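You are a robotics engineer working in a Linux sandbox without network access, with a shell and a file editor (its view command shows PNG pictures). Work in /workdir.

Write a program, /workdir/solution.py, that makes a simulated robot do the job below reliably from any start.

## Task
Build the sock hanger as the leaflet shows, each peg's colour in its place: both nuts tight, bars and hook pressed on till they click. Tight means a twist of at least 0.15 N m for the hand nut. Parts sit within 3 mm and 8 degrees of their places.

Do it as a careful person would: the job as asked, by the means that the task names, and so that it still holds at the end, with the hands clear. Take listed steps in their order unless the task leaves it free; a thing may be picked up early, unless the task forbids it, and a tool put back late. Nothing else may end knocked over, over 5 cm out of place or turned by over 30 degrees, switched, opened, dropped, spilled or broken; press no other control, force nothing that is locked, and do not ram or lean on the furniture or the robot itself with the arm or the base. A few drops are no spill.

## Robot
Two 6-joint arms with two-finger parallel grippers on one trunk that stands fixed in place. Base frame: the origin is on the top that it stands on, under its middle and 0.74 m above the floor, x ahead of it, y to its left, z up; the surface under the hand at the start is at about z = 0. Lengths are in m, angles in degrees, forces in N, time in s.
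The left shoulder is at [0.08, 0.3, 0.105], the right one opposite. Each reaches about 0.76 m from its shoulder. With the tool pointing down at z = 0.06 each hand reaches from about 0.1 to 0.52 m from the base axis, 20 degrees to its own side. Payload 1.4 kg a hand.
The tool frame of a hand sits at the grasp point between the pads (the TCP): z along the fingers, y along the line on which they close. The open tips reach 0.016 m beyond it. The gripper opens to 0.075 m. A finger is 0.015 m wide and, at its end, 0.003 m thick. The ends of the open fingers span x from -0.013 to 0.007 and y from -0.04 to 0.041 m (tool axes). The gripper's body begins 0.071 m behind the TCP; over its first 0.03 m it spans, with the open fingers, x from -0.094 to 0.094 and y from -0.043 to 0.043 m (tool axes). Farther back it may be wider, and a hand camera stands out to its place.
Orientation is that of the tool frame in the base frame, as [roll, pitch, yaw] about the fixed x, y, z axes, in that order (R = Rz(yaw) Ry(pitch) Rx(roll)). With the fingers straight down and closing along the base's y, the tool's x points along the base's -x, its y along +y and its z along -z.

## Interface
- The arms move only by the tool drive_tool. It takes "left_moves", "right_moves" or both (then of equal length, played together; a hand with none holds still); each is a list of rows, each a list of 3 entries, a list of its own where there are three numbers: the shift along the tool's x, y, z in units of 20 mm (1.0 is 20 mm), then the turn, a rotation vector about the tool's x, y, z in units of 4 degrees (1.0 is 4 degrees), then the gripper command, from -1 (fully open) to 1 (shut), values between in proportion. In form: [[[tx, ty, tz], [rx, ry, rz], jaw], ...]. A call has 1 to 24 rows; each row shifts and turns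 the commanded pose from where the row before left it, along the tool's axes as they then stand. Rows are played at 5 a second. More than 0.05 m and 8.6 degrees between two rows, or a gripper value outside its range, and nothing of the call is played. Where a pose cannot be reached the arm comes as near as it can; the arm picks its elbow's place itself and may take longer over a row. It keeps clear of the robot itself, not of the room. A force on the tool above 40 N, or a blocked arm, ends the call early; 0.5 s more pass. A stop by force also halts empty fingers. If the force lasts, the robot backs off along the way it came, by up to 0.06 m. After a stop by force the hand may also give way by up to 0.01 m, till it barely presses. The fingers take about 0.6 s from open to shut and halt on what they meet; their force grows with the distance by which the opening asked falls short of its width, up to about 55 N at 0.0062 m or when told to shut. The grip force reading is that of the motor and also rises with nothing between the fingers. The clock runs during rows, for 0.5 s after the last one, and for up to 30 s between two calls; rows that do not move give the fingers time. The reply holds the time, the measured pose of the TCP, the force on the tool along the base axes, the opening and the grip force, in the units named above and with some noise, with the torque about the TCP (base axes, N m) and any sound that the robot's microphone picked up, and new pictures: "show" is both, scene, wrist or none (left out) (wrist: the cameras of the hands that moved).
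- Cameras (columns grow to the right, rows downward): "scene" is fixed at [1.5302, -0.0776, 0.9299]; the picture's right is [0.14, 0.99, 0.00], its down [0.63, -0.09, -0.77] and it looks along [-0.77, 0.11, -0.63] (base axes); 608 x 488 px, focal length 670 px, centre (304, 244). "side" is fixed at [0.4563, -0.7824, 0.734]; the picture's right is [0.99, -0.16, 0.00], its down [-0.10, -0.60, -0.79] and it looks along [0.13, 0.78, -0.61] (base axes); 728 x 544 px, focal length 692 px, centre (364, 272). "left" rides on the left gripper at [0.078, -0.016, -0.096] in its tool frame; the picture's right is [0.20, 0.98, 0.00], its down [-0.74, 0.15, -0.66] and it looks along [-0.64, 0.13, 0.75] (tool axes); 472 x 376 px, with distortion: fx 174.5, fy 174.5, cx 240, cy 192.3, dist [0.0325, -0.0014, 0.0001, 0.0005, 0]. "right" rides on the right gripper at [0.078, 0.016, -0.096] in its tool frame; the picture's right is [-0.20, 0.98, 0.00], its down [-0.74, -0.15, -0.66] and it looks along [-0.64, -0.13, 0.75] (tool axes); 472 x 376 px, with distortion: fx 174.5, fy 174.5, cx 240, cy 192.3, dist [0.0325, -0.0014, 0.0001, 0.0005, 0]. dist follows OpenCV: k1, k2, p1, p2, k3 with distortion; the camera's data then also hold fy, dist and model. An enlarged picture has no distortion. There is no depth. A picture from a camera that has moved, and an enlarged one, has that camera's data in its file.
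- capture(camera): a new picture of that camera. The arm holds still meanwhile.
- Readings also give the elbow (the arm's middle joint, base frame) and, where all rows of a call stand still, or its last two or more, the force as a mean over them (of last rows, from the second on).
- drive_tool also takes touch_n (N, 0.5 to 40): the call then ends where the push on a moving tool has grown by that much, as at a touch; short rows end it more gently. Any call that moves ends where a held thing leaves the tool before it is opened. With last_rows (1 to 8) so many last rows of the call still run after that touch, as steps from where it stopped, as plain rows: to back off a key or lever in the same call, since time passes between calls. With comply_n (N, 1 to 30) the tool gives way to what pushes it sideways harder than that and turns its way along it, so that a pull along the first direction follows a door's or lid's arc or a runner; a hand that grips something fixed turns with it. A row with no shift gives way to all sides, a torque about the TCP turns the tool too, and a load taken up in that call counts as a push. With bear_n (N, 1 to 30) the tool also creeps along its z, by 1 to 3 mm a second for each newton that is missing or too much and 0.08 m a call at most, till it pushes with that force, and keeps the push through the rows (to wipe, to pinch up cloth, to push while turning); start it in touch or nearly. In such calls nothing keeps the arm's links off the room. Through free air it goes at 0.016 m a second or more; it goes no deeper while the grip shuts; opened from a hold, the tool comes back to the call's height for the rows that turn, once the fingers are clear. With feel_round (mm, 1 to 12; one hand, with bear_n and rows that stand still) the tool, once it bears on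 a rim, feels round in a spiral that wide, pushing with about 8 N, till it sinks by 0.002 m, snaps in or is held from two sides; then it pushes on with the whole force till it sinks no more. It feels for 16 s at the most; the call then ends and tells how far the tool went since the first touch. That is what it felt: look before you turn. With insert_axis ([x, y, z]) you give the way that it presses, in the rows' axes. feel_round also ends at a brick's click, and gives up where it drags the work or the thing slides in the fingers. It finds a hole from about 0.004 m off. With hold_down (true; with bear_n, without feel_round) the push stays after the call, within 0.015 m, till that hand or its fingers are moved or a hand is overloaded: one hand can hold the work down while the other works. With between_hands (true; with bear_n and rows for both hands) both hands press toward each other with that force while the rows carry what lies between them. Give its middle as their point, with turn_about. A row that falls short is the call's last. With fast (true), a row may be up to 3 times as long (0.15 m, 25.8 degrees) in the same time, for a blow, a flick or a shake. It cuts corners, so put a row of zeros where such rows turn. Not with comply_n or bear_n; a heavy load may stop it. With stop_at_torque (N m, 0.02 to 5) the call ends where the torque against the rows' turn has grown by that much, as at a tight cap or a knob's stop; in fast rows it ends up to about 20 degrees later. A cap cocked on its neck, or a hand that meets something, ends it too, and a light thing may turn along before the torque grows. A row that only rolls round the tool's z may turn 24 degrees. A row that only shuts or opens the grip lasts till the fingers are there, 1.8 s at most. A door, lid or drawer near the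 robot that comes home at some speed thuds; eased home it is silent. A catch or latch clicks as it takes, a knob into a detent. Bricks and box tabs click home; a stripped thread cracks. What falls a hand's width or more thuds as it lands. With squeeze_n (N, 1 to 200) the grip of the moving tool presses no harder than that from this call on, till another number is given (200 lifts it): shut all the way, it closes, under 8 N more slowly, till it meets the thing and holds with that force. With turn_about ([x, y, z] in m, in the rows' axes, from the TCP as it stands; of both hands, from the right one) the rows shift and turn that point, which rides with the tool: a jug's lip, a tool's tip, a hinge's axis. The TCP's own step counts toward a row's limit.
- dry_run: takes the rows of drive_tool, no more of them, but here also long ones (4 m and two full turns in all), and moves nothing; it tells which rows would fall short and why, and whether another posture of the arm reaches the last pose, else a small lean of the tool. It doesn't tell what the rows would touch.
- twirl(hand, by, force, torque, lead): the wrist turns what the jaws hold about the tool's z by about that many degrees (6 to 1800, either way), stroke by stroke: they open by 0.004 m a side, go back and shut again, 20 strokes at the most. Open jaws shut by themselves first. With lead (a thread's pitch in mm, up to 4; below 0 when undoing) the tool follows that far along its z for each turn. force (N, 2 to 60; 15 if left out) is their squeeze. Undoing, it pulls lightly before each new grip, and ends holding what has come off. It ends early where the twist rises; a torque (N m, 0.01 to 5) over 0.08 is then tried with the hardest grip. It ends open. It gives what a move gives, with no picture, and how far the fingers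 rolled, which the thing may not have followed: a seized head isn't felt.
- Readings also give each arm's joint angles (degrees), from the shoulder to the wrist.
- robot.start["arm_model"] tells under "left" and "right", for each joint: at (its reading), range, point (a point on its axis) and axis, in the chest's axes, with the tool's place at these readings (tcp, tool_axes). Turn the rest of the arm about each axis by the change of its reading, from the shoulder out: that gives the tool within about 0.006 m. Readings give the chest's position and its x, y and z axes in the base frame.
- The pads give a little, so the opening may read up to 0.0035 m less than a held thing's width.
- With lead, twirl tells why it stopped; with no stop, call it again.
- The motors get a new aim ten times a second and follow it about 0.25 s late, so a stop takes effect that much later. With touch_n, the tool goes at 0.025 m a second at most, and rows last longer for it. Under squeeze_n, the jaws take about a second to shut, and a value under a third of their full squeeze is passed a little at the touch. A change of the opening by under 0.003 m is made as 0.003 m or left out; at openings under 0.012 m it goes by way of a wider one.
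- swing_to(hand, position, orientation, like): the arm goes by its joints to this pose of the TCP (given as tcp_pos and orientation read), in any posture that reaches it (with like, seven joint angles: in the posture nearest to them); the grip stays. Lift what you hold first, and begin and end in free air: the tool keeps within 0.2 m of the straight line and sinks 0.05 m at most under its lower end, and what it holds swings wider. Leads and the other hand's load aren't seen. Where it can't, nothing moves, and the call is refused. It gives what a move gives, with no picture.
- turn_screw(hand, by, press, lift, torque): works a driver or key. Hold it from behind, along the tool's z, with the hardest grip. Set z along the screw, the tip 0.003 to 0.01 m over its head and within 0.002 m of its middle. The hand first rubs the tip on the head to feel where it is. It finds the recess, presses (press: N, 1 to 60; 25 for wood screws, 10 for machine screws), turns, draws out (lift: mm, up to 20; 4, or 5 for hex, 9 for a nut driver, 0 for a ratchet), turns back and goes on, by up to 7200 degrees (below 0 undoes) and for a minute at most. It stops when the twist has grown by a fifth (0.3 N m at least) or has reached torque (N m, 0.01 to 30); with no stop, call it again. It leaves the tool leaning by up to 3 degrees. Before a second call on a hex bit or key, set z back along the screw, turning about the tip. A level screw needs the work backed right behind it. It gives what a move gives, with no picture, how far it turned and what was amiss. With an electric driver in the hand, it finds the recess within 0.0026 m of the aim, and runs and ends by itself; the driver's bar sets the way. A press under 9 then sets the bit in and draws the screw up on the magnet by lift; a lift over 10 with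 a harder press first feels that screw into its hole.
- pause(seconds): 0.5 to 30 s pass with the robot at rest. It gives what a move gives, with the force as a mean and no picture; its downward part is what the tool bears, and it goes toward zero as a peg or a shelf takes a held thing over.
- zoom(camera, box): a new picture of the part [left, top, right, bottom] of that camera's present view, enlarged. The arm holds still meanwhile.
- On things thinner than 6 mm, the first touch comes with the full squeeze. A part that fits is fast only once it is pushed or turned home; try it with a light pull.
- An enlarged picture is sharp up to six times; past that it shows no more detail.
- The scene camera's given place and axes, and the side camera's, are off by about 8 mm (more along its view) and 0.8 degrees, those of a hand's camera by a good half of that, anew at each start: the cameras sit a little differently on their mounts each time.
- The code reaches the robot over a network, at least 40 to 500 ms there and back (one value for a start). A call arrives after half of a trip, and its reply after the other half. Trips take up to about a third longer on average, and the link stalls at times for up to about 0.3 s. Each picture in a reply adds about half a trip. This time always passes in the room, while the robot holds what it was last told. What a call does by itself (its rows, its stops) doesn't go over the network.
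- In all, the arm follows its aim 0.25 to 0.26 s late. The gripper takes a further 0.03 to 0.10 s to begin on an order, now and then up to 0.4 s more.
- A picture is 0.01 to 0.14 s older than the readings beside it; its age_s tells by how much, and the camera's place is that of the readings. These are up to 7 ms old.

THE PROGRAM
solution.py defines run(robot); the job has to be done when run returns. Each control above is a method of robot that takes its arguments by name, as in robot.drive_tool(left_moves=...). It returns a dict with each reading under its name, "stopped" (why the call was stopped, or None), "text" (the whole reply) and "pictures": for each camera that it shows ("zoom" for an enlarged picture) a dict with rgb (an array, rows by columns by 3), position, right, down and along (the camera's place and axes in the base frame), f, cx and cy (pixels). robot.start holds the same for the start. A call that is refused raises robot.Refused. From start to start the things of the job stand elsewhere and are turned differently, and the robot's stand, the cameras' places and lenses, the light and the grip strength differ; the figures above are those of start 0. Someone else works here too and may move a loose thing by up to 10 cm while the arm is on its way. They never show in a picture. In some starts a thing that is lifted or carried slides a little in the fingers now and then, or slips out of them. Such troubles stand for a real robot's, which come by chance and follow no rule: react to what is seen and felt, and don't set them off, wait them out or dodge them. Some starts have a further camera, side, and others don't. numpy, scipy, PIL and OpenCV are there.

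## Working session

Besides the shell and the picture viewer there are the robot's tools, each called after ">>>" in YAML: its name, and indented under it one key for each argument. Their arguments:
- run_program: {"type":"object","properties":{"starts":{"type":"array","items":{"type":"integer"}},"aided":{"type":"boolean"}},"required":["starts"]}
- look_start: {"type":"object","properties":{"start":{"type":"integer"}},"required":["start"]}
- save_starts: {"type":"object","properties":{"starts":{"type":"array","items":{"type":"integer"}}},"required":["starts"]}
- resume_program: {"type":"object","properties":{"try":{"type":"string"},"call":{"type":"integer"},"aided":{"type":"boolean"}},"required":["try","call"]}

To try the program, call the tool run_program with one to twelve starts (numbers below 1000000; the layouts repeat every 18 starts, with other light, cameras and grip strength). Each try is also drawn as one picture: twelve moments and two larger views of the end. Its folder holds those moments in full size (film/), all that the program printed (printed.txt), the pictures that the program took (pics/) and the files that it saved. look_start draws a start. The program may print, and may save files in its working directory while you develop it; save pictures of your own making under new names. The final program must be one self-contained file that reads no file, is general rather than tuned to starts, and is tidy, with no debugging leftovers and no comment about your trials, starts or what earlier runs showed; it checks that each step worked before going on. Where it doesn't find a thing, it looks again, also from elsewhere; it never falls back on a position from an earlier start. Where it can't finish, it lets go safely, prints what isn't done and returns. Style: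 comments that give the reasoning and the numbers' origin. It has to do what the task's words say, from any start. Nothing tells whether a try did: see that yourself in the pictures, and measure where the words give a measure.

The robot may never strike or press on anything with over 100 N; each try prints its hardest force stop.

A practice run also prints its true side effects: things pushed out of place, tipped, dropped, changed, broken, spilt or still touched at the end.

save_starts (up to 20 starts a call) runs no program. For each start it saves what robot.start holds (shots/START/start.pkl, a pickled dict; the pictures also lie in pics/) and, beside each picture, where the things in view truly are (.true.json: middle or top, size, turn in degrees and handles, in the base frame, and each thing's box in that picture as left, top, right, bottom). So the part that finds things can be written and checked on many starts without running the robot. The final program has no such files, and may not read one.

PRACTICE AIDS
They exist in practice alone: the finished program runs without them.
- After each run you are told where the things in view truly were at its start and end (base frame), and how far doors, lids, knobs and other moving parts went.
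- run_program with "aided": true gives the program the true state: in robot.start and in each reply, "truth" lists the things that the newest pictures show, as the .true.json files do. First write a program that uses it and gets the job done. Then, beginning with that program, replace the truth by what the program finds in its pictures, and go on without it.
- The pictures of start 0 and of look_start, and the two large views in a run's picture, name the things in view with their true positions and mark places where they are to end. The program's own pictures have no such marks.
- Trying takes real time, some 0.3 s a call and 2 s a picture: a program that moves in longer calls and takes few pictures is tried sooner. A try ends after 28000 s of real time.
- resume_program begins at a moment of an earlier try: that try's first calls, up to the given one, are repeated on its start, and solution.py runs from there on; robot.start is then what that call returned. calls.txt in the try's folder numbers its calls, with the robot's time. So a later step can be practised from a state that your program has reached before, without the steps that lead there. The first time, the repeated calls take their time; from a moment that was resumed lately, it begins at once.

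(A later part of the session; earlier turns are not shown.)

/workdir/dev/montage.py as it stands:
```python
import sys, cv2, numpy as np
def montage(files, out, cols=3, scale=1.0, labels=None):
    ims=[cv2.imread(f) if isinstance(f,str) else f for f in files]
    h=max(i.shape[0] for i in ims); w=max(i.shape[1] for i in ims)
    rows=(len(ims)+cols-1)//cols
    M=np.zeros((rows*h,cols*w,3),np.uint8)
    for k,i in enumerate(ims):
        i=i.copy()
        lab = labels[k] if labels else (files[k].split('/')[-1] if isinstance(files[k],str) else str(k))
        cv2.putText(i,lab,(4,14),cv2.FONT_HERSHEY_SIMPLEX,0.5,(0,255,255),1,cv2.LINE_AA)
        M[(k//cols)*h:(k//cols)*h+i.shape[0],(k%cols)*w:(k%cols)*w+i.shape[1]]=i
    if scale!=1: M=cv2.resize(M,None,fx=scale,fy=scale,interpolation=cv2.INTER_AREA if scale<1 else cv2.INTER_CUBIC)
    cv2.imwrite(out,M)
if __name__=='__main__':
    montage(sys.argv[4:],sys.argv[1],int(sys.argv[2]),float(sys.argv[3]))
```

```bash
cd /workdir; cat src/60_arm.py src/70_cell.py
```

```text
# ---------------------------------------------------------------- the arms

class Trouble(Exception):
    """A step did not work out."""


class Camera:
    def __init__(self, name, picture, frame):
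        self.name, self.frame = name, frame
        self.f, self.centre = picture['f'], np.array([picture['cx'], picture['cy']])
        self.size = np.array(np.shape(picture['rgb'])[1::-1])

    def box_round(self, points):
        """The part of the picture that holds these points, in the picture's own shape."""
        local = apply(inv(self.frame.world()), points)
        pixels = np.clip(self.centre + self.f * local[:, :2] / np.maximum(local[:, 2:], 0.01), 0, self.size)
        half = self.size / 2 * np.clip(np.max(np.ptp(pixels, axis=0) / self.size), 1 / 6, 1)
        middle = np.clip((pixels.min(0) + pixels.max(0)) / 2, half, self.size - half)
        return [int(round(v)) for v in (*(middle - half), *(middle + half))]


class Arm:
    """Joint vectors come in three kinds: as aimed (`aim`), as read (`q`), and as they truly are.
    Friction parts the first two; offsets, sag and play part the last two."""

    STIFFNESS = np.array([80, 80, 80, 10, 10, 10])  # N m a radian, from pressing on the mat
    MASSES = np.array([1.3, 0.85, 0.8, 0.8])  # kg, rough: the three links and the hand
    BAND = np.array([0.23, 0.85, 0.45, 0.48, 0.38, 0.3]) * DEG  # how far a joint trails its aim
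    SCATTER = np.array([0.1, 0.13, 0.4, 0.38, 0.1, 0.1]) * DEG  # how much that differs from move to move
    BASE, OFFSET, SAG, SLACK, PLAY = (slice(i, i + 6) for i in range(0, 30, 6))
    SLACK_SIZE = np.array([0.135, 0.01, 0.01, 0.01, 0.06, 0.05]) * DEG  # weight takes it up in the middle joints
    PLAY_SIZE = np.array([0.1, 0.15, 0.2, 0.3, 0.25, 0.25]) * DEG

    def __init__(self, robot, side):
        start, self.robot, self.side = robot.start, robot, side
        self.kin = Kinematics(start['arm_model'][side], start['chest position'])
        self.errors, self.slack = np.zeros(30), np.zeros(6)
        self.errors[self.SLACK] = self.SLACK_SIZE
        self.errors[self.SAG] = np.array([0, 0.1, 0.15, 0.6, 0.6, 0.6]) * DEG
        self.cov = np.diag(np.r_[np.array([8, 8, 3]) * MM, np.array([0.3, 0.3, 1]) * DEG,
                                 np.array([0.5, 1, 1, 1.8, 1.8, 1.8]) * DEG,
                                 np.array([0.01, 0.1, 0.15, 0.8, 0.8, 0.8]) * DEG, 0.5 * self.SLACK_SIZE, self.PLAY_SIZE] ** 2)
        self.lag = np.c_[np.zeros(6), self.BAND]
        self.lag_cov = np.array([np.diag([0.3 * band, 0.25 * band]) ** 2 for band in self.BAND])

        self.hand = Frame(self.tool_reading(start), name=side)
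        self.told_mount = inv(self.hand.T) @ camera_pose(start['pictures'][side])
        self.camera = Camera(side, start['pictures'][side], Frame(self.told_mount.copy(), spread(5, 0.5), self.hand))
        self.palm = Frame(np.eye(4), None, self.hand, palm_shape(self.told_mount), 'palm')
        self.palm_skin = self.palm.shape.skin(16 * MM)
        self.fingers = [Frame(np.eye(4), None, self.hand, FINGER_SHAPES[s], 'finger') for s in (-1, 1)]
        self.links = [Frame(np.eye(4), shape=shape, name='link') for shape in LINK_SHAPES]
        self.foot = Frame(shift(*self.kin.base), shape=FOOT_SHAPE, name='foot')
        self.q = self.kin.joints(self.hand.T)
        self.aim, self.jaw, self.load = None, -1.0, None
        self.bear()
        self.read(start)

    def bodies(self):
        return [self.palm] + self.fingers + self.links

    # --- where the hand truly is

    def bear(self, force=(0, 0, 0), point=(0, 0, 0)):
        """From now on the joints are aimed so as to stand a force (base axes) at a point of the tool."""
        self.outer = np.array(force, float), np.array(point, float)

    def outer_torques(self, q):
        force, point = self.outer
        return force @ self.kin.jacobian(q, apply(self.kin.tool(q), point))[:3]

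    def torques(self, q):
        T, points, axes = self.kin.chain(q)
        centres = np.r_[(points[1:4] + points[2:5]) / 2, [apply(T, (-0.035, 0, -0.1))]]
        weights = np.einsum('jk,jmk->jm', axes, np.cross(centres - points[:, None], -9.81 * UP)) * self.MASSES
        return np.sum(weights * (np.arange(4) >= np.array([0, 0, 1, 2, 3, 3])[:, None]), 1) + self.outer_torques(q)

    def bend(self, q, way=0):
        """True joints less read ones. In its gear's slack a joint lags the way that it last went."""
        return (self.errors[self.OFFSET] + self.errors[self.PLAY] + self.errors[self.SAG] * self.torques(q)
                - self.errors[self.SLACK] * np.where(way, way, self.slack))

    def base(self):
        return step_pose(shift(*self.kin.base), self.errors[self.BASE]) @ shift(*-self.kin.base)

    def joints(self, tools=None):
        """True joints for true tool poses (the present one if left out)."""
        return self.kin.joints(inv(self.base()) @ (self.hand.T if tools is None else tools))

    def reading_for(self, true, way=0):
        return true - self.bend(true - self.bend(self.q), way)

    def error_rates(self):
        """How the hand moves, along its own axes, with each of the errors."""
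        true = self.q + self.bend(self.q)
        T, J = self.kin.tool(true), self.kin.jacobian(true)
        base = np.eye(6)
        base[:3, 3:] = np.cross(np.eye(3), T[:3, 3] - self.kin.base).T
        return np.kron(np.eye(2), T[:3, :3].T) @ np.c_[base, J, J * self.torques(self.q), -J * self.slack, J]

    def set_joints(self, q):
        # The play in the joints is drawn anew over some 20 degrees of motion, and a little at any move.
        kept = 0.97 * math.exp(-np.abs(q - self.q).max() / (20 * DEG)) if np.abs(q - self.q).max() > 0.1 * DEG else 1
        scale = np.ones(30)
        scale[self.PLAY] = kept
        self.errors, self.cov = self.errors * scale, self.cov * np.outer(scale, scale)
        self.cov[self.PLAY, self.PLAY] += np.diag(self.PLAY_SIZE ** 2) * (1 - kept ** 2)
        self.slack = np.clip(self.slack + (q - self.q) / self.SLACK_SIZE, -1, 1)
        self.q = q
        self.place()

    def place(self):
        T, points, axes = self.kin.chain(self.q + self.bend(self.q))
        H = self.error_rates()
        self.hand.T, self.hand.cov = self.base() @ T, H @ self.cov @ H.T + spread(0.05, 0.02)
        for link, a, b in zip(self.links, points[1:], points[2:]):
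            link.T = self.base() @ pose(np.c_[np.cross(axes[1], unit(b - a)), axes[1], unit(b - a)], a)

    def learn_place(self, before, cov):
        """Takes a fitted pose of the hand (it was thought at `before`) into the errors."""
        gain = self.cov @ self.error_rates().T @ np.linalg.inv(self.hand.cov)
        fitted = self.hand.T
        self.cov = self.cov - gain @ (self.hand.cov - cov) @ gain.T
        self.errors = self.errors + gain @ pose_step(before, fitted)
        self.place()
        self.errors[self.PLAY] += np.nan_to_num(self.joints(fitted) - self.joints())
        self.place()

    def tool_reading(self, reply):
        angles = Rotation.from_euler('xyz', reply[self.side + '_orientation'], degrees=True)
        return pose(angles.as_matrix(), reply[self.side + '_tcp_pos'])

    def read(self, reply):
        # The tool's pose is told ten times finer than the joint angles are.
        q = self.kin.joints(self.tool_reading(reply))
        told = self.kin.from_reading(reply[self.side + '_joint angles'])
        self.set_joints(q if np.all(np.abs(q - told) < 0.5 * DEG) else told)
        self.width, self.force = reply[self.side + '_grip_width'], np.array(reply[self.side + '_wrist_force'])
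        self.torque = np.array(reply[self.side + '_wrist_torque'])
        for finger, side in zip(self.fingers, (-1, 1)):
            finger.T = shift(y=side * self.width / 2)

    # --- the arm as an obstacle

    def skin(self, opening):
        return np.concatenate([self.palm_skin] + [FINGER_SKINS[s] + (0, s * opening / 2, 0) for s in (-1, 1)])

    def layout(self, joints):
        """Tool poses, and points along the links, for a batch of true joints."""
        tools, points, _ = self.kin.chain(joints)
        parts = np.linspace(0, 1, 6)[:, None, None, None]
        along = points[:, 1:4] + parts * (points[:, 2:5] - points[:, 1:4])
        return self.base() @ tools, apply(self.base(), np.moveaxis(along, 0, 1).reshape(len(tools), -1, 3))

    # --- moving

    def aim_for(self, q, way=0):
        """The aim that brings the readings to q, for joints that come moving this way (-1, 0 or 1)."""
        return q + self.lag[:, 0] + way * self.lag[:, 1] - self.outer_torques(q) / self.STIFFNESS

    def learn_lag(self, before, way):
        """Each joint that was sent one way shows how far it trails: bias + way * band."""
        drift = min(1.0, 0.003 + np.abs(self.q - before).max() / (60 * DEG))
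        for j in range(6):
            cov = self.lag_cov[j] = self.lag_cov[j] + drift * np.diag([0.2, 0.1]) ** 2 * self.BAND[j] ** 2
            if way[j] and self.aim is not None:
                h = np.array([1, way[j]])
                gain = cov @ h / (h @ cov @ h + self.SCATTER[j] ** 2)
                miss = self.aim[j] - self.aim_for(self.q, way)[j]
                self.lag[j] += gain * np.clip(miss, -3 * self.SCATTER[j], 3 * self.SCATTER[j])
                self.lag_cov[j] = cov - np.outer(gain, h @ cov)
        self.lag = np.clip(self.lag, np.outer(self.BAND, (-2, 0.4)), np.outer(self.BAND, (2, 2.2)))

    def swing(self, aim):
        """Sets the joints' aim outright, whatever it was before."""
        T = self.kin.tool(aim)
        try:
            reply = self.robot.swing_to(hand=self.side, position=T[:3, 3].tolist(), like=self.kin.to_reading(aim),
                                        orientation=Rotation.from_matrix(T[:3, :3]).as_euler('xyz', degrees=True).tolist())
        except self.robot.Refused as refusal:
            raise Trouble(f'the {self.side} arm would not move ({refusal})')
        self.aim = aim
        return self.took(reply)

    def took(self, reply):
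        self.read(reply)
        if reply['stopped'] or any(key.startswith(self.side + ' hand out of reach') for key in reply):
            self.aim = None  # the robot has changed the aim, and doesn't tell to what
        return reply

    def nudge(self, T, free=True):
        """One step to a tool pose, each joint aimed past its mark by what friction holds back.
        A joint that is right already is aimed at its place, where friction keeps it."""
        true = self.joints(T)
        if self.kin.margin(true) < -6 * DEG:
            raise Trouble(f'out of the {self.side} arm\'s reach')
        before, step = self.q, self.reading_for(true) - self.q
        way = np.sign(step) * (np.abs(step) > 0.3 * self.SCATTER)
        reply = self.swing(self.aim_for(self.reading_for(true, way), way))
        self.learn_lag(before, way * free)
        return reply

    def settle(self, T, within=1.5 * MM, tries=6):
        """Nudges till the TCP is this close to a pose along each axis; every step scatters a little."""
        for _ in range(tries):
            turn = np.linalg.norm(pose_step(self.hand.T, T)[3:])
            if np.all(np.abs(T[:3, 3] - self.hand.T[:3, 3]) < within) and turn < 1.5 * DEG:
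                break
            self.nudge(T)

    def play(self, aims, **options):
        """Plays joint aims as rows; an aim that is the present one holds still."""
        if self.aim is None:
            self.swing(self.aim_for(self.q))
        tools = self.kin.tool(np.array([self.aim] + list(aims)))
        steps = [np.round(pose_step(a, b), 9) for a, b in zip(tools, tools[1:])]
        rows = [[(s[:3] / 0.02).tolist(), (s[3:] / (4 * DEG)).tolist(), float(self.jaw)] for s in steps]
        for first in range(0, len(rows), 24):
            reply = self.robot.drive_tool(**{self.side + '_moves': rows[first:first + 24]}, **options)
            self.aim = aims[:first + 24][-1]
            self.took(reply)
            if self.aim is None:
                break
        return reply

    def follow(self, path, pace=1.0, free=True, **options):
        """Goes along a dense path of true joints, easing in and out."""
        tools = self.kin.tool(path)
        steps = np.array([pose_step(a, b) for a, b in zip(tools, tools[1:])])
        cost = np.maximum(np.linalg.norm(steps[:, :3], axis=1) / 0.038, np.linalg.norm(steps[:, 3:], axis=1) / (6.5 * DEG))
        done = np.r_[0, np.cumsum(np.maximum(cost, np.abs(np.diff(path, axis=0)).max(1) / (9 * DEG)) + 1e-9)] / pace
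        count = 2
        while True:
            speed = np.minimum(1, np.minimum(0.45 * np.arange(1, count + 1), 0.3 * np.arange(count, 0, -1)))
            if speed.sum() >= done[-1]:
                break
            count += 1
        marks = np.cumsum(speed) / speed.sum() * done[-1]
        before, way, aims = self.q, np.zeros(6), []
        stuck = before
        for true in np.transpose([np.interp(marks, done, column) for column in path.T]):
            want = self.reading_for(true)
            way = np.where(np.abs(want - stuck) > 0.15 * DEG, np.sign(want - stuck), way)
            stuck = np.where(np.abs(want - stuck) > 0.15 * DEG, want, stuck)
            aims.append(np.clip(self.aim_for(self.reading_for(true, way), way), self.kin.low, self.kin.high))
        reply = self.play(aims, **options)
        self.slack = np.where(way, way, self.slack)
        self.place()
        self.learn_lag(before, way * free)
        return reply

    def line(self, A, B):
        """True joints along the straight way between two tool poses."""
        step = pose_step(A, B)
        count = int(max(np.linalg.norm(step[:3]) / 0.012, np.linalg.norm(step[3:]) / (3 * DEG))) + 2
        return self.joints(np.array([step_pose(A, part * step) for part in np.linspace(0, 1, count)]))

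    def slide(self, T, pace=0.6, **options):
        path = self.line(self.hand.T, T)
        if self.kin.margin(path).min() < -6 * DEG:
            raise Trouble(f'out of the {self.side} arm\'s reach')
        return self.follow(path, pace, **options)

    def set_jaws(self, opening, squeeze=None):
        self.jaw = float(np.clip(1 - 2 * opening / FULL_OPENING, -1, 1))
        if self.aim is None:
            self.swing(self.aim_for(self.q))
        return self.play([self.aim], **({'squeeze_n': squeeze} if squeeze else {}))


# ---------------------------------------------------------------- the workplace

def cube(middle, half):
    return np.asarray(middle) + np.array(list(np.ndindex(2, 2, 2))) * 2 * np.asarray(half) - half


def spaced(path, step):
    """The same path of joints in even steps."""
    done = np.r_[0, np.cumsum(np.linalg.norm(np.diff(path, axis=0) * (1, 1, 1, 0.6, 0.6, 0.4), axis=1) + 1e-9)]
    marks = np.linspace(0, done[-1], int(done[-1] / step) + 3)
    return np.transpose([np.interp(marks, done, column) for column in path.T])


def relaxed(path, faults):
    """Bends a path, like a taut string, away from where it has faults (Gauss-Newton)."""
    for turn in range(26):
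        path = spaced(path, max(5 - 0.17 * turn, 2.2 - 0.02 * turn) * DEG)
        trials = path[1:-1, None] + 0.002 * np.eye(7, 6, -1)
        miss = faults(trials.reshape(-1, 6)).reshape(len(trials), 7, -1) + 4 * MM
        if turn > 15 and miss.max() < 2.5 * MM:
            break
        weight = (miss[:, :1] > 0) / np.sqrt(1 + np.sum(miss[:, :1] > 0, 2, keepdims=True))
        rates = (miss[:, 1:] - miss[:, :1]) / 0.002 * weight
        bend = np.diff(np.eye(len(path)), 2, axis=0)
        tension = 0.002 * np.kron(bend.T @ bend + 0.01 * np.eye(len(path)), np.eye(6))[6:-6, 6:-6]
        pull = (rates @ (miss[:, :1] * weight).transpose(0, 2, 1)).ravel() + 0.002 * (bend.T @ bend @ path)[1:-1].ravel()
        step = np.linalg.solve(block_diag(*(rates @ rates.transpose(0, 2, 1))) + tension + 0.001 * np.eye(len(pull)), pull)
        path[1:-1] -= np.clip(step, -5 * DEG, 5 * DEG).reshape(-1, 6)
    return path


class Cell:
    """All that is known of the workplace, with the means to look at it and to move in it."""

    HOME = {'left': np.array([-6, -12, 88, 66, 0, 0]) * DEG, 'right': np.array([-55, 20, 50, 60, 0, 0]) * DEG}

    def __init__(self, robot):
        self.robot, pictures = robot, robot.start['pictures']
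        self.arms = [Arm(robot, side) for side in ('left', 'right')]
        self.fixed = [Camera(name, pictures[name], Frame(camera_pose(pictures[name]), spread((8, 8, 14), 0.8)))
                      for name in ('scene', 'side') if name in pictures]
        self.stand = [Frame(np.eye(4), shape=TRUNK_SHAPE, name='trunk')] + [arm.foot for arm in self.arms]
        self.things, self.random = [], np.random.default_rng(0)

    def add(self, name, T, parent=None):
        self.things.append(Frame(T, None, parent, SHAPES[name], name))
        return self.things[-1]

    def scene(self):
        return self.things + self.stand + [body for arm in self.arms for body in arm.bodies()]

    # --- looking

    def snap(self, camera, points=None):
        """An enlarged picture of the region that holds these points (the whole view if left out)."""
        box = [0, 0, *map(int, camera.size)] if points is None else camera.box_round(points)
        picture = self.robot.zoom(camera=camera.name, box=box)['pictures']['zoom']
        for arm in self.arms:
            if arm.camera is camera:
                q = arm.kin.joints(camera_pose(picture) @ inv(arm.told_mount))
                arm.set_joints(q if np.all(np.abs(q - arm.q) < 2 * DEG) else arm.q)
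        return View(picture, camera.frame)

    def fit(self, views, free, bodies, search=True):
        """Fits the `free` frames to the views, and with them the cameras and hands concerned."""
        eyes = [view.eye for view in views]
        arms = [arm for arm in self.arms if any(arm.hand in frame.chain() for frame in eyes + bodies)]
        fixed = [camera.frame for camera in self.fixed if camera.frame in eyes]
        before = [arm.hand.T for arm in arms]
        fit = Fit(views, bodies, self.scene(), [arm.hand for arm in arms] + fixed + free).solve(search)
        fit.keep = lambda: self.keep(fit, arms, before, fixed)
        return fit

    def keep(self, fit, arms, before, fixed):
        # Small faults in the shapes don't average out, so no fit is trusted beyond these floors.
        for arm, T in zip(arms, before):
            cov = fit.cov_of(arm.hand) + spread(0.25, 0.1)
            arm.learn_place(T, np.linalg.inv(np.linalg.inv(cov) + 0.02 * np.linalg.inv(arm.hand.cov)))
        for frame in fixed:
            frame.cov = fit.cov_of(frame) + spread((0.3, 0.3, 1), 0.02)

    def find_mount(self, arm):
        """The fingers, open and nearly shut, show where the camera truly sits on the hand."""
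        for opening in (FULL_OPENING, 0.02):
            arm.set_jaws(opening)
            tips = np.concatenate([apply(finger.world(), cube((-0.02, 0, -0.012), (0.032, 0.014, 0.034))) for finger in arm.fingers])
            fit = Fit([self.snap(arm.camera, tips)], arm.fingers, self.scene(), [arm.camera.frame]).solve()
            if fit.support()[0] < 0.4:
                fit.undo()
                return False
            arm.camera.frame.cov = fit.cov + spread(0.4, 0.1)
        return True

    # --- moving

    def gaps(self, arm, joints, opening, ignore=(), load=None, reach=0.03):
        """The gap from each point of an arm and its load to all else, for a batch of true joints."""
        tools, links = arm.layout(joints)
        skin = arm.skin(opening)
        if load is not None:
            skin = np.r_[skin, apply(load.T, SKINS[load.name])]
        points = skin @ tools[:, :3, :3].transpose(0, 2, 1) + tools[:, None, :3, 3]
        of_skin, of_links = np.minimum(points[..., 2], reach), np.full(links.shape[:2], reach + LINK_RADIUS)
        low, high = points.min(1), points.max(1)
        for body in self.scene():
            if body in ignore or body is arm.load or body in arm.bodies():
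                continue
            T = body.world()
            corners = apply(T, cube(body.shape.middle, (body.shape.high - body.shape.low) / 2))
            near = np.nonzero(np.all((high > corners.min(0) - reach) & (low < corners.max(0) + reach), 1))[0]
            if len(near):
                of_skin[near] = np.minimum(of_skin[near], body.shape.gap(apply(inv(T), points[near]), reach))
            if body is not arm.foot and corners[:, 2].max() > 0.135:
                of_links = np.minimum(of_links, body.shape.gap(apply(inv(T), links), reach + LINK_RADIUS))
        if load is not None and load.shape.radius > 0.15:
            T = tools @ load.T
            of_links = np.minimum(of_links, load.shape.gap((links - T[:, None, :3, 3]) @ T[:, :3, :3], reach + LINK_RADIUS))
        return np.c_[of_skin, of_links - LINK_RADIUS]

    def route(self, arm, goal, opening, room, lean=math.pi):
        """A path of true joints that keeps `room` from things (near its ends, what these have)
        and leans the hand by no more than `lean`."""
        start = arm.joints()
        ends = np.array([start, goal])
        had, tips = self.gaps(arm, ends, opening, load=arm.load, reach=room), arm.kin.tool(ends)
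        play = min(4 * DEG, *arm.kin.margin(ends))

        def faults(joints):
            """By how much each demand is missed, in metres or, for angles, as an arc of 0.2 m."""
            tools = arm.kin.tool(joints)
            away = np.linalg.norm(tools[:, None, :3, 3] - tips[:, :3, 3], axis=2)
            need = np.minimum(room, (had.min(1) - 4 * MM + 0.12 * away).min(1))
            leaning = np.arccos(np.clip((tools[:, :3, :3] @ tips[0, 2, :3])[:, 2], -1, 1))
            return np.c_[need[:, None] - self.gaps(arm, joints, opening, load=arm.load, reach=room + 6 * MM),
                         0.2 * (leaning - lean), 0.2 * (play - 2 * DEG - arm.kin.margin(joints))]

        # Drawing the shoulder back raises the hand from any posture.
        arches = [np.array([start, start - back, goal - back, goal]) for back in np.outer((0, 6, 12, 22), np.eye(6)[1] * DEG)]
        for k, arch in enumerate(arches + arches[::-1]):
            path = spaced(arch if k < len(arches) else relaxed(arch, faults), 1.5 * DEG)
            if all(faults(path[i::5]).max() < max(MM, (k - 3) * 0.13 * had.min()) for i in range(min(5, len(path)))):
                return path
        raise Trouble(f'no free way for the {arm.side} arm')

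    def travel(self, arm, T, opening=None, pace=1.0, room=0.018, lean=math.pi):
        goal = arm.joints(T) if np.ndim(T) == 2 else T
        if arm.kin.margin(goal) < -3 * DEG:
            raise Trouble(f'out of the {arm.side} arm\'s reach')
        path = self.route(arm, goal, max(arm.width, opening or 0), room, lean)
        if opening is not None:
            arm.jaw = 1 - 2 * opening / FULL_OPENING
        reply = arm.follow(path, pace)
        if reply['stopped']:
            raise Trouble(f'the {arm.side} arm was stopped: {reply["stopped"]}')

    def rest(self, arm):
        if np.abs(arm.joints() - self.HOME[arm.side]).max() > 3 * DEG:
            self.travel(arm, self.HOME[arm.side])
```

```bash
cd /workdir; cat dev/hooks.py dev/e10.py dev/e13.py dev/lg.py dev/sim.py dev/mock.py dev/build.sh
```

```text
# ================= DEV HOOKS =================
import pickle,time,traceback
np.set_printoptions(precision=2,suppress=True,linewidth=190)
LOG=[]; FITS=[]; MMD=np.array([1e3]*3+[1/DEG]*3)
KIT=pose(rot_z(-45*DEG),(0.5165,-0.0075,0))
def at(u,v,z,a=0): return KIT@pose(rot_z(a*DEG),np.array([u,v,z])*MM)
def kp(u,v,z,heading,tilt,roll=0): return KIT@pose(pointing(heading*DEG,tilt*DEG,roll*DEG),np.array([u,v,z])*MM)
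class Spy:
    me=None
    def __init__(s,robot): s.r=robot; s.start=robot.start; s.Refused=robot.Refused; s.n=0; s.t=robot.start.get('time',0); s.note={}; Spy.me=s; s.cell=None
    def __getattr__(s,name):
        if name.startswith('__'): raise AttributeError(name)
        f=getattr(s.r,name)
        def g(**kw):
            r=f(**kw); s.n+=1; s.t=r.get('time',s.t)
            rec={k:v for k,v in r.items() if k!='pictures'}
            rec['pictures']={c:{k:v for k,v in p.items() if k!='rgb'} for c,p in (r.get('pictures') or {}).items()}
            for p in (r.get('pictures') or {}).values(): p['call']=s.n
            LOG.append((s.n,name,kw,rec,dict(s.note,wall=time.time())))
            if r.get('stopped'): say('STOPPED',name,r['stopped'])
            extra=[k for k in r if k not in KNOWN and name!='zoom']
            extra=[k for k in extra if not k.startswith('stop')]
            if extra: say('EXTRA',{k:r[k] for k in extra})
            return r
        return g
    def save(s):
        pickle.dump(({k:v for k,v in s.start.items() if k!='pictures'},LOG,FITS),open('log.pkl','wb'))
KNOWN={'stopped','text','time','pictures','chest position','chest axes','truth'}|{h+'_'+k for h in('left','right') for k in('tcp_pos','orientation','wrist_force','wrist_torque','grip_width','grasp_force','joint angles','elbow','mean force')}|{h+" joints allow a turn about the tool's z of" for h in('left','right')}
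LINES=[]
def say(*a):
    LINES.append(f'[{Spy.me.n} {Spy.me.t:.0f}s] '+' '.join(str(x) for x in a))
_vinit=View.__init__
def _vi(self,picture,eye):
    _vinit(self,picture,eye); self.call=picture.get('call',0); self.pic={k:v for k,v in picture.items() if k!='rgb'}
View.__init__=_vi
_solve=Fit.solve
def _fs(self,search=True):
    t=time.process_time(); _solve(self,search)
    FITS.append(dict(n=Spy.me.n,views=[(v.call,v.pic,v.eye.world()) for v in self.views],bodies=[(b.name,b.world(),b in self.bodies,b in self.free) for b in self.scene],
        sup={(v.call,self.scene.index(b)):(float(h.mean()) if len(h) else 0,len(h)) for (v,b),h in self.matched.items()},free=[(f.name,f.world(),np.sqrt(np.diag(self.cov_of(f)))) for f in self.free],strayed=self.strayed(),
        arms={a.side:(a.q.copy(),a.hand.T.copy(),a.camera.frame.T.copy(),a.width) for a in Spy.me.cell.arms} if Spy.me.cell else {},cpu=time.process_time()-t,note=dict(Spy.me.note)))
    st=self.strayed().reshape(-1,6)*MMD
    say('fit',len(FITS)-1,'%.2f/%d'%self.support(),' '.join(f'{f.name or "cam"}:{np.linalg.norm(x[:3]):.1f},{np.linalg.norm(x[3:]):.1f}'+('(%.2f/%d)'%self.support(f) if f.shape is not None else '') for f,x in zip(self.free,st)),'cpu%.1f'%FITS[-1]['cpu'])
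    return self
Fit.solve=_fs
def guarded(fn,tail=25):
    def run(robot):
        rb=Spy(robot)
        try: fn(rb)
        except Exception: say(traceback.format_exc()[-900:])
        finally:
            rb.save(); open('trace.txt','w').write('\n'.join(LINES)+'\n'); print('\n'.join(LINES[-tail:] if tail else [l for l in LINES if '] fit ' not in l][-70:]))
    return run
ROW=[['blue','yellow','yellow','blue','blue'],['yellow','red','blue','yellow','red']]
def known_survey(rb):
    c=TOP()(rb); rb.cell=c
    c.tray=c.add('tray',KIT.copy()); c.spine=c.add('spine',at(0,0,88))
    for i in range(4): c.add('bar',at(222.7+41*i,0,20))
    for r in (0,1):
        for i in range(5): c.add(ROW[r][i],at(RACK_ROWS[r],46*(i-2),76))
    c.add('nut',at(30,100,8)); c.add('nut',at(-30,100,8)); c.add('post',at(-335.3,55,8,90)); c.add('hook',at(-335.2,-85,8))
    V=[View(rb.start['pictures'][k.name],k.frame) for k in c.fixed]; refs=list(c.things)
    c.leaflet=L=c.add('leaflet',at(-74,-173,0)); L.cov=spread((12,8,.01),(.01,.01,5))
    for v in V: c.fit([v],[],refs).keep()
    best=None
    for a in (-8,-4,0,4,8):
        for u in (-60,-75,-90):
            L.T=at(u,-175,0,a); L.cov=spread((6,6,.01),(.01,.01,2)); f=Fit(V,[L],c.scene(),[L]); _solve(f); s=f.support()[0]
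            if best is None or s>best[0]: best=(s,L.T)
    L.T=best[1]; say('leaflet',round(best[0],2),pose_step(KIT,L.T)*MMD)
    return c
def who(c,a,q,w,load=None):
    S=c.scene(); g0=c.gaps(a,q[None],w,ignore=S,load=load,reach=.03).min(); out={'own':round(g0*1e3,1)} if g0<.0299 else {}
    for b in S:
        g=c.gaps(a,q[None],w,ignore=[x for x in S if x is not b],load=load,reach=.03).min()
        if g<g0-1e-6: out[b.name+str(S.index(b))]=round(g*1e3,1)
    return {k:float(v) for k,v in out.items()}
_route=Cell.route
def _rt(self,arm,goal,opening,*a):
    t=time.process_time()
    try: return _route(self,arm,goal,opening,*a)
    except Trouble:
        for q in (arm.joints(),goal): say('noroute',q/DEG,who(self,arm,q,opening,arm.load))
        raise
    finally:
        if time.process_time()-t>2: say('route cpu %.1f'%(time.process_time()-t))
Cell.route=_rt
import io,base64,zlib
def _shared():
    d={'shape:'+k:v for k,v in SHAPES.items()}; d.update({'fs%d'%k:v for k,v in FINGER_SHAPES.items()}); d.update({'ls%d'%k:v for k,v in enumerate(LINK_SHAPES)})
    d.update(foot=FOOT_SHAPE,trunk=TRUNK_SHAPE,robot=Spy.me); d.update({'cls:'+k:v for k,v in globals().items() if isinstance(v,type) and v.__module__==Cell.__module__}); return d
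def checkpoint(c,name):
    ids={id(v):k for k,v in _shared().items()}
    class P(pickle.Pickler):
        def persistent_id(s,o): return ids.get(id(o))
    f=io.BytesIO(); P(f,4).dump((Spy.me.n,c)); open(f'cp_{name}.pkl','wb').write(zlib.compress(f.getvalue())); say('checkpoint',name)
def restore(rb):
    sh=_shared()
    class U(pickle.Unpickler):
        def persistent_load(s,k): return sh[k]
    rb.n,c=U(io.BytesIO(zlib.decompress(base64.b64decode(CHECKPOINT)))).load(); rb.cell=c
    for a in c.arms:
        if len(a.errors)==24:
            C=np.diag(np.r_[np.zeros(18),(.5*a.SLACK_SIZE)**2,np.zeros(6)]); ix=np.r_[0:18,24:30]; C[np.ix_(ix,ix)]=a.cov; a.cov=C; a.errors=np.r_[a.errors[:18],a.SLACK_SIZE,a.errors[18:]]; a.slack=np.zeros(6)
    c.__class__=TOP()
    if type(rb.r).__name__=='Mock': rb.r.adopt(c)
    return c
def TOP(): return globals().get('Job') or Handling
def names(c,n): return [t for t in c.things if t.name==n]
def truth(rb,name):
    for e in LOG[::-1]:
        if 'truth' in e[3]: return [t for t in e[3]['truth'] if name in str(t.get('name'))]

def tilt(T): return round(math.degrees(math.acos(-T[2,2]))),round(math.degrees(math.atan2(T[1,2],T[0,2]))),(apply(T,(.006,0,.016))*1e3).round()
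def leaflet_over(c,arm,places):
    lf=c.leaflet
    merit,hold,goal=c.choose(arm,lf,leaflet_holds(),places,.035,.06); say('leaf hold',round(merit,1),round(hold.cost,2),[k for k,p in enumerate(places) if p is goal])
    c.travel(arm,lf.T@hold.hover,hold.opening)
    lf.cov=spread((4,4,.01),(.01,.01,1))
    c.look(arm,cube(apply(lf.T,lf.shape.middle),.25),[lf],c.fixed).keep()
    T0=lf.T.copy()
    arm.slide(T0@hold.reach@shift(y=0)); arm.settle(T0@hold.reach,1.5*MM,2)
    arm.set_jaws(0); say('width',arm.width,arm.force)
    c.attach(arm,lf,hold); arm.bear(-2.75*UP,apply(lf.T,(0,-.085,.08)))
    arm.slide(c.carrying(arm,shift(z=.03)@T0),.3,free=False); say('lifted',arm.force,pose_step(T0,lf.world())*MMD,(arm.aim-arm.aim_for(arm.q))/DEG)
    def see(ref):
        lf.cov=spread(8,3); P=cube(apply(lf.world(),lf.shape.middle),(.23,.23,.16))
        f=Fit([c.snap(k,P) for k in c.fixed],[lf],c.scene(),[lf]).solve(); say('seen',pose_step(ref,lf.world())*MMD,'in hand',pose_step(inv(hold.T),lf.T)*MMD)
    see(T0)
    c.travel(arm,shift(z=.06)@goal@hold.T,pace=.6,room=.025,lean=18*DEG); say('carried',arm.force,pose_step(goal,lf.world())*MMD,(arm.aim-arm.aim_for(arm.q))/DEG)
    see(goal); c.snap(arm.camera)
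    arm.slide(c.carrying(arm,shift(z=.02)@goal),.3); say('low',arm.force,pose_step(goal,lf.world())*MMD)
    see(goal)
    arm.slide(c.carrying(arm,shift(z=-.002)@goal),.2,free=False); say('down',arm.force,pose_step(goal,lf.world())*MMD)
    arm.bear(); arm.nudge(c.carrying(arm,goal),False); say('rest',arm.force,pose_step(goal,lf.world())*MMD)
    arm.set_jaws(hold.opening); c.detach(arm,goal.copy())
    arm.slide(goal@hold.hover)
    lf.cov=spread((6,6,.01),(.01,.01,2)); c.look(arm,cube(apply(lf.T,lf.shape.middle),.25),[lf],c.fixed).keep(); say('parked',pose_step(goal,lf.T)*MMD)
def main(rb):
    c=known_survey(rb); L,R=c.arms; lf=c.leaflet; c.leaflet_home=lf.T.copy()
    L.slide(shift(z=.04)@L.hand.T); R.slide(shift(0,-.01,.03)@R.hand.T); c.rest(R); say('mount R',c.find_mount(R))
    c.travel(L,np.array([60,-20,95,72,0,0])*DEG); say('mount L',c.find_mount(L))
    refs=[b for b in c.things if b is not lf]
    for k,T in enumerate((kp(-300,30,190,30,25),kp(-30,60,150,10,45))):
        c.travel(L,T,.03); c.fit([c.snap(L.camera)],[],refs).keep()
    leaflet_over(c,L,[pose(rot_z(a*DEG),(x,y,0))@shift(y=.085) for a,x,y in ((11,.152,.568),(15,.15,.575))])
    c.rest(L)
    for k in c.fixed: c.snap(k)
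    checkpoint(c,'parked')
run=guarded(main,40)
def main(rb):
    c=restore(rb); L,R=c.arms; sp=c.spine
    for bar,u in zip(names(c,'bar'),(-.08,.08,-.135,.135)):
        G=[shift(u)@pose(rot_z(a)) for a in (0,math.pi)]; W=[sp.world()@g for g in G]
        cost,hold,goal=c.choose(R,bar,W,.015,.03); goal=G[[w is goal for w in W].index(True)]; say('hold',round(cost,1),tilt(hold.reach))
        c.take(R,bar,hold,.015); say('took',R.width)
        c.enter(R,sp,goal,.01,.95*MM,.009); say('in hand',pose_step(inv(hold.T),bar.T)*MMD)
        c.let_go(R,hold,sp)
        def see():
            bar.cov=spread((1,1,3),1.5); sp.cov=SPINE_DOUBT; c.look(R,cube(bar.world()[:3,3],.07),[bar,sp],bar).keep(); say('bar',pose_step(goal,bar.T)*MMD,'spine',pose_step(at(0,0,88),sp.T)*MMD)
        see(); checkpoint(c,'loose%d'%(u*1e3))
        if pose_step(goal,bar.T)[2]>.004: return
        cost,hold,_=c.choose(R,bar,[bar.world()],0,0,HUB_HOLDS); say('hold',round(cost,1),tilt(hold.reach))
        c.grip(R,bar,hold); aside=np.clip(u,-.105,.105)-u
        if aside: c.drag_spine(R,aside)
        ok=c.bear_down(R,bar.world()[:3,3])
        if aside: c.drag_spine(R,0)
        R.set_jaws(hold.opening); R.slide(bar.world()@hold.hover); see()
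        if not ok: break
    checkpoint(c,'bars')
run=guarded(main,0)
exec(open('/workdir/dev/sim.py').read())
def load(run):
    d=glob.glob(f'/workdir/runs/{run}*')[0] if '/' not in run else run
    S,LOG,FITS=pickle.load(open(d+'/log.pkl','rb'))
    K={h:Kinematics(S['arm_model'][h],S['chest position']) for h in ('left','right')}
    return d,S,LOG,FITS,K
def rd(r,h): return pose(Rotation.from_euler('xyz',r[h+'_orientation'],degrees=True).as_matrix(),r[h+'_tcp_pos'])
def picfiles(d,LOG):
    """call number -> zoom file"""
    fs=sorted(glob.glob(d+'/pics/*_zoom.png'),key=lambda f:int(os.path.basename(f).split('_')[0])); ns=[e[0] for e in LOG if e[1]=='zoom']
    return dict(zip(ns,fs[len(fs)-len(ns):]))
ALL=dict(SHAPES,trunk=TRUNK_SHAPE,foot=FOOT_SHAPE)
def fitscene(F):
    out=[];nf=nl=0
    for name,T,shown,free in F['bodies']:
        if name=='finger': sh=FINGER_SHAPES[(-1,1)[nf%2]]; nf+=1
        elif name=='link': sh=LINK_SHAPES[nl%3]; nl+=1
        elif name=='palm': sh=palm_shape(pose(pos=(.078,0,-.096)))
        else: sh=ALL[name]
        b=Frame(T,None,None,sh,name); b.shown=shown; out.append(b)
    return out
def fitviews(d,LOG,F):
    pf=picfiles(d,LOG); return [View(loadpic(pf[call]),Frame(E)) for call,pic,E in F['views'] if call in pf]
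def showfit(d,LOG,F,scale=1,only=None):
    S=fitscene(F); return [overlay(v,[b for b in S if (b.shown if only is None else b.name in only)],S,scale,5) for v in fitviews(d,LOG,F)]
def moves(LOG,K,h,lo=0,hi=1e9):
    prev=None
    for n,name,kw,r,note in LOG:
        if name=='zoom' or h+'_tcp_pos' not in r: continue
        T=rd(r,h); q=K[h].joints(T)
        if lo<=n<=hi and (kw.get('hand')==h or h+'_moves' in kw):
            s=f"{n} {name[:5]} q{q/DEG} kit{(inv(KIT)@T)[:3,3]*1e3}"
            if name=='swing_to':
                a=K[h].from_reading(kw['like']); s+=f" aim-prev{(a-prev)/DEG if prev is not None else ''} aim-q{(a-q)/DEG}"
            print(s,r[h+'_wrist_force'])
        prev=q
"""Offline cell with the known layout, no robot."""
exec(open('/workdir/dev/env.py').read())
LEAF=pickle.load(open('/workdir/dev/leaflets.pkl','rb'))
ROW=[['blue','yellow','yellow','blue','blue'],['yellow','red','blue','yellow','red']]
def kp(u,v,z,heading,tilt,roll=0): return KIT@pose(pointing(heading*DEG,tilt*DEG,roll*DEG),np.array([u,v,z])*MM)
class R0:
    class Refused(Exception): pass
def cell(n):
    r=R0(); r.start=pickle.load(open(f'/workdir/shots/{n}/start.pkl','rb')); c=(globals().get("Job") or Handling)(r)
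    c.tray=c.add('tray',KIT.copy()); c.spine=c.add('spine',at(0,0,88))
    for i in range(4): c.add('bar',at(222.7+41*i,0,20))
    for r in (0,1):
        for i in range(5): c.add(ROW[r][i],at(RACK_ROWS[r],46*(i-2),76))
    c.add('nut',at(30,100,8)); c.add('nut',at(-30,100,8)); c.add('post',at(-335.3,55,8,90)); c.add('hook',at(-335.2,-85,8))
    v=LEAF[n%18]; c.leaflet=c.add('leaflet',(v if isinstance(v,np.ndarray) else v[0]).copy())
    for a in c.arms: put(a,c.HOME[a.side])
    return c
def put(a,q,w=None):
    q=a.joints(q) if np.ndim(q)==2 else q
    a.q=a.reading_for(q); a.q=a.reading_for(q); a.place()
    if w is not None:
        a.width=w
        for f,s in zip(a.fingers,(-1,1)): f.T=shift(y=s*w/2)
def who(c,a,q,w,load=None):
    S=c.scene(); g0=c.gaps(a,q[None],w,ignore=S,load=load,reach=.03).min(); out={'own':round(g0*1e3,1)} if g0<.0299 else {}
    for b in S:
        g=c.gaps(a,q[None],w,ignore=[x for x in S if x is not b],load=load,reach=.03).min()
        if g<g0-1e-6: out[b.name+str(S.index(b))]=round(g*1e3,1)
    return {k:float(v) for k,v in out.items()}
PARK=pose(rot_z(11*DEG),(0.152,0.568,0))@shift(y=.085)
"""Kinematic stand-in for the robot: catches Python errors and joint limits before a real run."""
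import pickle,sys,os,numpy as np,time
src=open('solution.py').read(); G={}; exec(compile(src,'solution.py','exec'),G); globals().update({k:v for k,v in G.items() if not k.startswith('__')})
class Mock:
    class Refused(Exception): pass
    def __init__(s,n=1):
        s.start=pickle.load(open(f'shots/{n}/start.pkl','rb')); s.t=0; s.n=0; s.pics=0; s.w={'left':.075,'right':.075}
        s.T={h:pose(Rotation.from_euler('xyz',s.start[h+'_orientation'],degrees=True).as_matrix(),s.start[h+'_tcp_pos']) for h in ('left','right')}
        s.K={h:Kinematics(s.start['arm_model'][h],s.start['chest position']) for h in s.T}
        s.mount={h:inv(s.T[h])@camera_pose(s.start['pictures'][h]) for h in s.T}
        s.q={h:s.K[h].joints(s.T[h]) for h in s.T}
    def adopt(s,c):
        for a in c.arms: s.q[a.side]=a.q.copy(); s.T[a.side]=a.kin.tool(a.q if a.aim is None else a.aim); s.w[a.side]=a.width
    def track(s,h):
        c=s.K[h].joints(s.T[h]); assert np.all(np.isfinite(c)); s.q[h]=np.clip(s.q[h],c-Arm.BAND,c+Arm.BAND)
    def reply(s,show=()):
        r={k:v for k,v in s.start.items() if k not in('pictures','arm_model')}; r['time']=s.t; s.n+=1; r['pictures']={}; R={}; r['text']='click' if any(a.outer[0][2]>9 for a in getattr(Spy.me.cell,'arms',[])) else ''
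        for h in s.T:
            R[h]=T=s.K[h].tool(s.q[h]); r[h+'_grip_width']=s.w[h]
            r[h+'_tcp_pos']=T[:3,3].tolist(); r[h+'_orientation']=Rotation.from_matrix(T[:3,:3]).as_euler('xyz',degrees=True).tolist(); r[h+'_joint angles']=s.K[h].to_reading(s.q[h])
        for c in show:
            p=dict(s.start['pictures'][c]); s.pics+=1; p['rgb']=p['rgb']*0+100
            if c in s.T:
                E=R[c]@s.mount[c]; p.update(position=E[:3,3],right=E[:3,0],down=E[:3,1],along=E[:3,2])
            r['pictures'][c]=p
        return r
    def drive_tool(s,left_moves=None,right_moves=None,show=None,**kw):
        for h,rows in (('left',left_moves),('right',right_moves)):
            if rows is None: continue
            assert 1<=len(rows)<=24
            k=3 if kw.get('fast') else 1
            for t,w,j in rows:
                assert np.linalg.norm(t)*.02<=.05*k and np.linalg.norm(w)*4<=8.6*k and -1<=j<=1,(t,w,j)
                s.T[h]=step_pose(s.T[h],np.r_[np.array(t)*.02,np.array(w)*4*DEG]); assert s.K[h].margin(s.K[h].joints(s.T[h]))>-.2; s.track(h); s.w[h]=(1-j)/2*.075
            n=len(rows); c=Spy.me.cell
            if c is not None:
                a=c.arms[h=='right']; P=apply(a.hand.T,np.c_[np.full(200,.0),np.linspace(-.02,.02,200),np.full(200,.009)])
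                for t in c.things:
                    if t.name not in('tray','spine'):
                        i=np.nonzero(t.shape.gap(apply(inv(t.world()),P))<0)[0]
                        if len(i): s.w[h]=max(s.w[h],np.ptp(i)*.0002-(.0017 if t.name!='leaflet' else 0))
        s.t+=.2*n+.7; return s.reply([h for h,m in (('left',left_moves),('right',right_moves)) if m] if show=='wrist' else ())
    def swing_to(s,hand,position,orientation,like=None):
        s.T[hand]=pose(Rotation.from_euler('xyz',orientation,degrees=True).as_matrix(),position); s.t+=1; s.track(hand); return s.reply()
    def pause(s,seconds): s.t+=seconds; return s.reply()
    def capture(s,camera): return s.reply([camera])
    def zoom(s,camera,box):
        r=s.reply([camera]); s.t+=.2; return {'stopped':None,'text':'','pictures':{'zoom':r['pictures'][camera]}}
# blank pictures: fits change nothing and claim success
_real=Fit.search
Fit.search=lambda self,scale:(_real(self,scale) if self.views[0].rgb.std()>1 else 0)
_sup=Fit.support
Fit.support=lambda self,body=None,view=None:(_sup(self,body,view) if self.views[0].rgb.std()>1 else (1.,200))
m=Mock(int(sys.argv[1]) if len(sys.argv)>1 else 1); os.chdir('/tmp'); t0=time.time(); run(m); print('mock ok: calls',m.n,'pictures',m.pics,'time',round(m.t),'cpu',round(time.time()-t0,1))
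#!/bin/bash
# build.sh [experiment.py [checkpoint.pkl]]
cd /workdir
if [ -n "$1" ]; then cat src/*.py dev/hooks.py "$1" > solution.py; else cat src/*.py > solution.py; fi
if [ -n "$2" ]; then echo "CHECKPOINT='$(base64 -w0 $2)'" >> solution.py; fi
```

```bash
cd /workdir; cat runs/019_start2/trace.txt | cut -c1-170; ls runs/019_start2 runs/019_start2/film; cat dev/env.py
```

```text
[50 73s] hold 2.4 (53, 90, array([  0., -24.,   2.]))
[52 75s] fit 0 0.85/247 right:1.2,0.3 bar:0.4,0.1(0.92/24) cpu0.1
[54 77s] fit 1 0.82/321 right:2.6,0.4 cpu0.1
[58 81s]   grip [ 0.51 -0.69 -1.05]
[60 83s] took 0.011
[63 87s] fit 2 0.92/1205 right:1.2,0.4 cam:0.9,0.0 bar:1.7,1.8(0.92/216) spine:0.2,0.3(0.90/348) cpu0.3
[66 88s] fit 3 0.93/1199 right:1.0,0.1 cam:0.3,0.0 bar:0.5,2.9(0.91/209) spine:0.1,0.1(0.93/327) cpu0.2
[66 88s]   over [ 1.82 -0.23  3.24] aside [0. 0.]
[67 90s]   peck [ 0.63  4.06 -0.65] [-0.4 -0.2  3. ]
[68 91s]   over [-0.01 -1.44  0.74] aside [-0.01  0.07]
[69 92s]   peck [-0.2   1.51 -0.92] [-3.3 -3.9  7.2]
[72 93s] fit 4 0.94/1196 right:1.0,0.2 cam:0.2,0.0 bar:1.0,2.4(0.96/214) spine:0.3,0.1(0.92/330) cpu0.3
[72 93s]   over [ 1.85 -0.79  4.85] aside [ 0.04 -0.17]
[73 94s]   peck [ 0.93  2.02 -1.75] [-0.4 -0.7  2.5]
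[74 95s]   over [ 0.6  -0.83  5.06] aside [ 0.04 -0.17]
[75 96s]   peck [ 1.43  1.88 -1.23] [1.8 1.2 2.3]
[78 97s] fit 5 0.94/1185 right:0.8,0.1 cam:0.5,0.0 bar:0.7,2.2(0.96/209) spine:0.3,0.0(0.94/324) cpu0.3
[78 97s]   over [ 0.63 -0.98  4.72] aside [ 0.04 -0.17]
[79 99s]   peck [-1.58  2.65 -0.99] [-0.5 -0.7  2.1]
[80 100s]   over [-0.81 -0.66  4.42] aside [ 0.04 -0.17]
[81 101s]   peck [ 2.24  2.25 -1.21] [0.7 0.5 2. ]
[84 102s] fit 6 0.94/1189 right:0.7,0.1 cam:0.2,0.0 bar:0.1,0.3(0.95/215) spine:0.3,0.1(0.91/322) cpu0.2
[84 102s]   over [ 0.56 -1.02  3.72] aside [ 0.04 -0.17]
[85 103s]   peck [-0.02  2.49 -0.77] [-0.5 -0.7  1.2]
[86 104s]   over [-0.6  -0.82  6.05] aside [ 0.04 -0.17]
[87 105s]   peck [ 2.55  2.94 -0.12] [0.2 0.7 2. ]
[90 106s] fit 7 0.94/1190 right:0.6,0.1 cam:0.2,0.0 bar:0.3,2.0(0.94/213) spine:0.0,0.0(0.94/324) cpu0.2
[90 106s]   over [-0.31 -1.05  5.05] aside [ 0.04 -0.17]
[91 107s]   peck [ 0.25  2.19 -2.04] [-2.4 -0.8  3. ]
[92 108s]   over [ 0.28 -0.84  3.83] aside [ 0.04 -0.17]
[93 109s]   peck [ 0.96  1.21 -2.61] [-1.8 -1.7  2.3]
[93 109s] Traceback (most recent call last):
  File "solution.py", line 1441, in run
    try: fn(rb)
         ~~^^^^
  File "solution.py", line 1513, in main
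    c.enter(R,sp,goal,.01,.95*MM,.009); say('in hand',pose_step(inv(hold.T),bar.T)*MMD)
    ~~~~~~~^^^^^^^^^^^^^^^^^^^^^^^^^^^
  File "solution.py", line 1351, in enter
    raise Trouble(f'the {arm.load.name} did not go in')
<run_path>.Trouble: the bar did not go in

runs/019_start2:
calls.txt
film
film.png
log.pkl
pics
printed.txt
solution.py
trace.txt

runs/019_start2/film:
00_65s.png
01_73s.png
02_73s.png
03_78s.png
04_87s.png
05_92s.png
06_92s.png
07_97s.png
08_103s.png
09_109s.png
10_109s.png
11_109s.png
import sys,os,json,glob,pickle,time,itertools
SRC=sorted(glob.glob('/workdir/src/*.py'))
for _f in SRC: exec(compile(open(_f).read(),_f,'exec'))
np.set_printoptions(precision=2,suppress=True,linewidth=190)
sys.path.insert(0,'/workdir/dev')
from montage import montage
KIT=pose(rot_z(-45*DEG),(0.5165,-0.0075,0))
def at(u,v,z,a=0): return KIT@pose(rot_z(a*DEG),np.array([u,v,z])*MM)
def loadpic(f):
    j=json.load(open(f[:-4]+'.json')); j['rgb']=cv2.imread(f)[:,:,::-1].copy()
    if 'dist' in j:
        K=np.array([[j['f'],0,j['cx']-.5],[0,j['fy'],j['cy']-.5],[0,0,1]]); j['rgb']=cv2.undistort(j['rgb'],K,np.array(j['dist']))
    return j
def overlay(view,bodies,scene,scale=1,spacing=3):
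    im=cv2.resize(view.rgb[:,:,::-1].copy(),None,fx=scale,fy=scale,interpolation=cv2.INTER_CUBIC)
    scene=[b for b in scene if view.shows(b)]
    for b in bodies:
        if not view.shows(b): continue
        o=Outline(view,b,scene,spacing/scale)
        for (u,v),pl in zip(o.start,o.plain):
            im[min(int((v+.5)*scale),im.shape[0]-1),min(int((u+.5)*scale),im.shape[1]-1)]=(0,255,0) if pl else (255,0,255)
            if scale<=1: im[min(int((v+.5)*scale)+1,im.shape[0]-1),min(int((u+.5)*scale),im.shape[1]-1)]=(0,255,0) if pl else (255,0,255)
    return im
MMD=np.array([1e3]*3+[1/DEG]*3)
```

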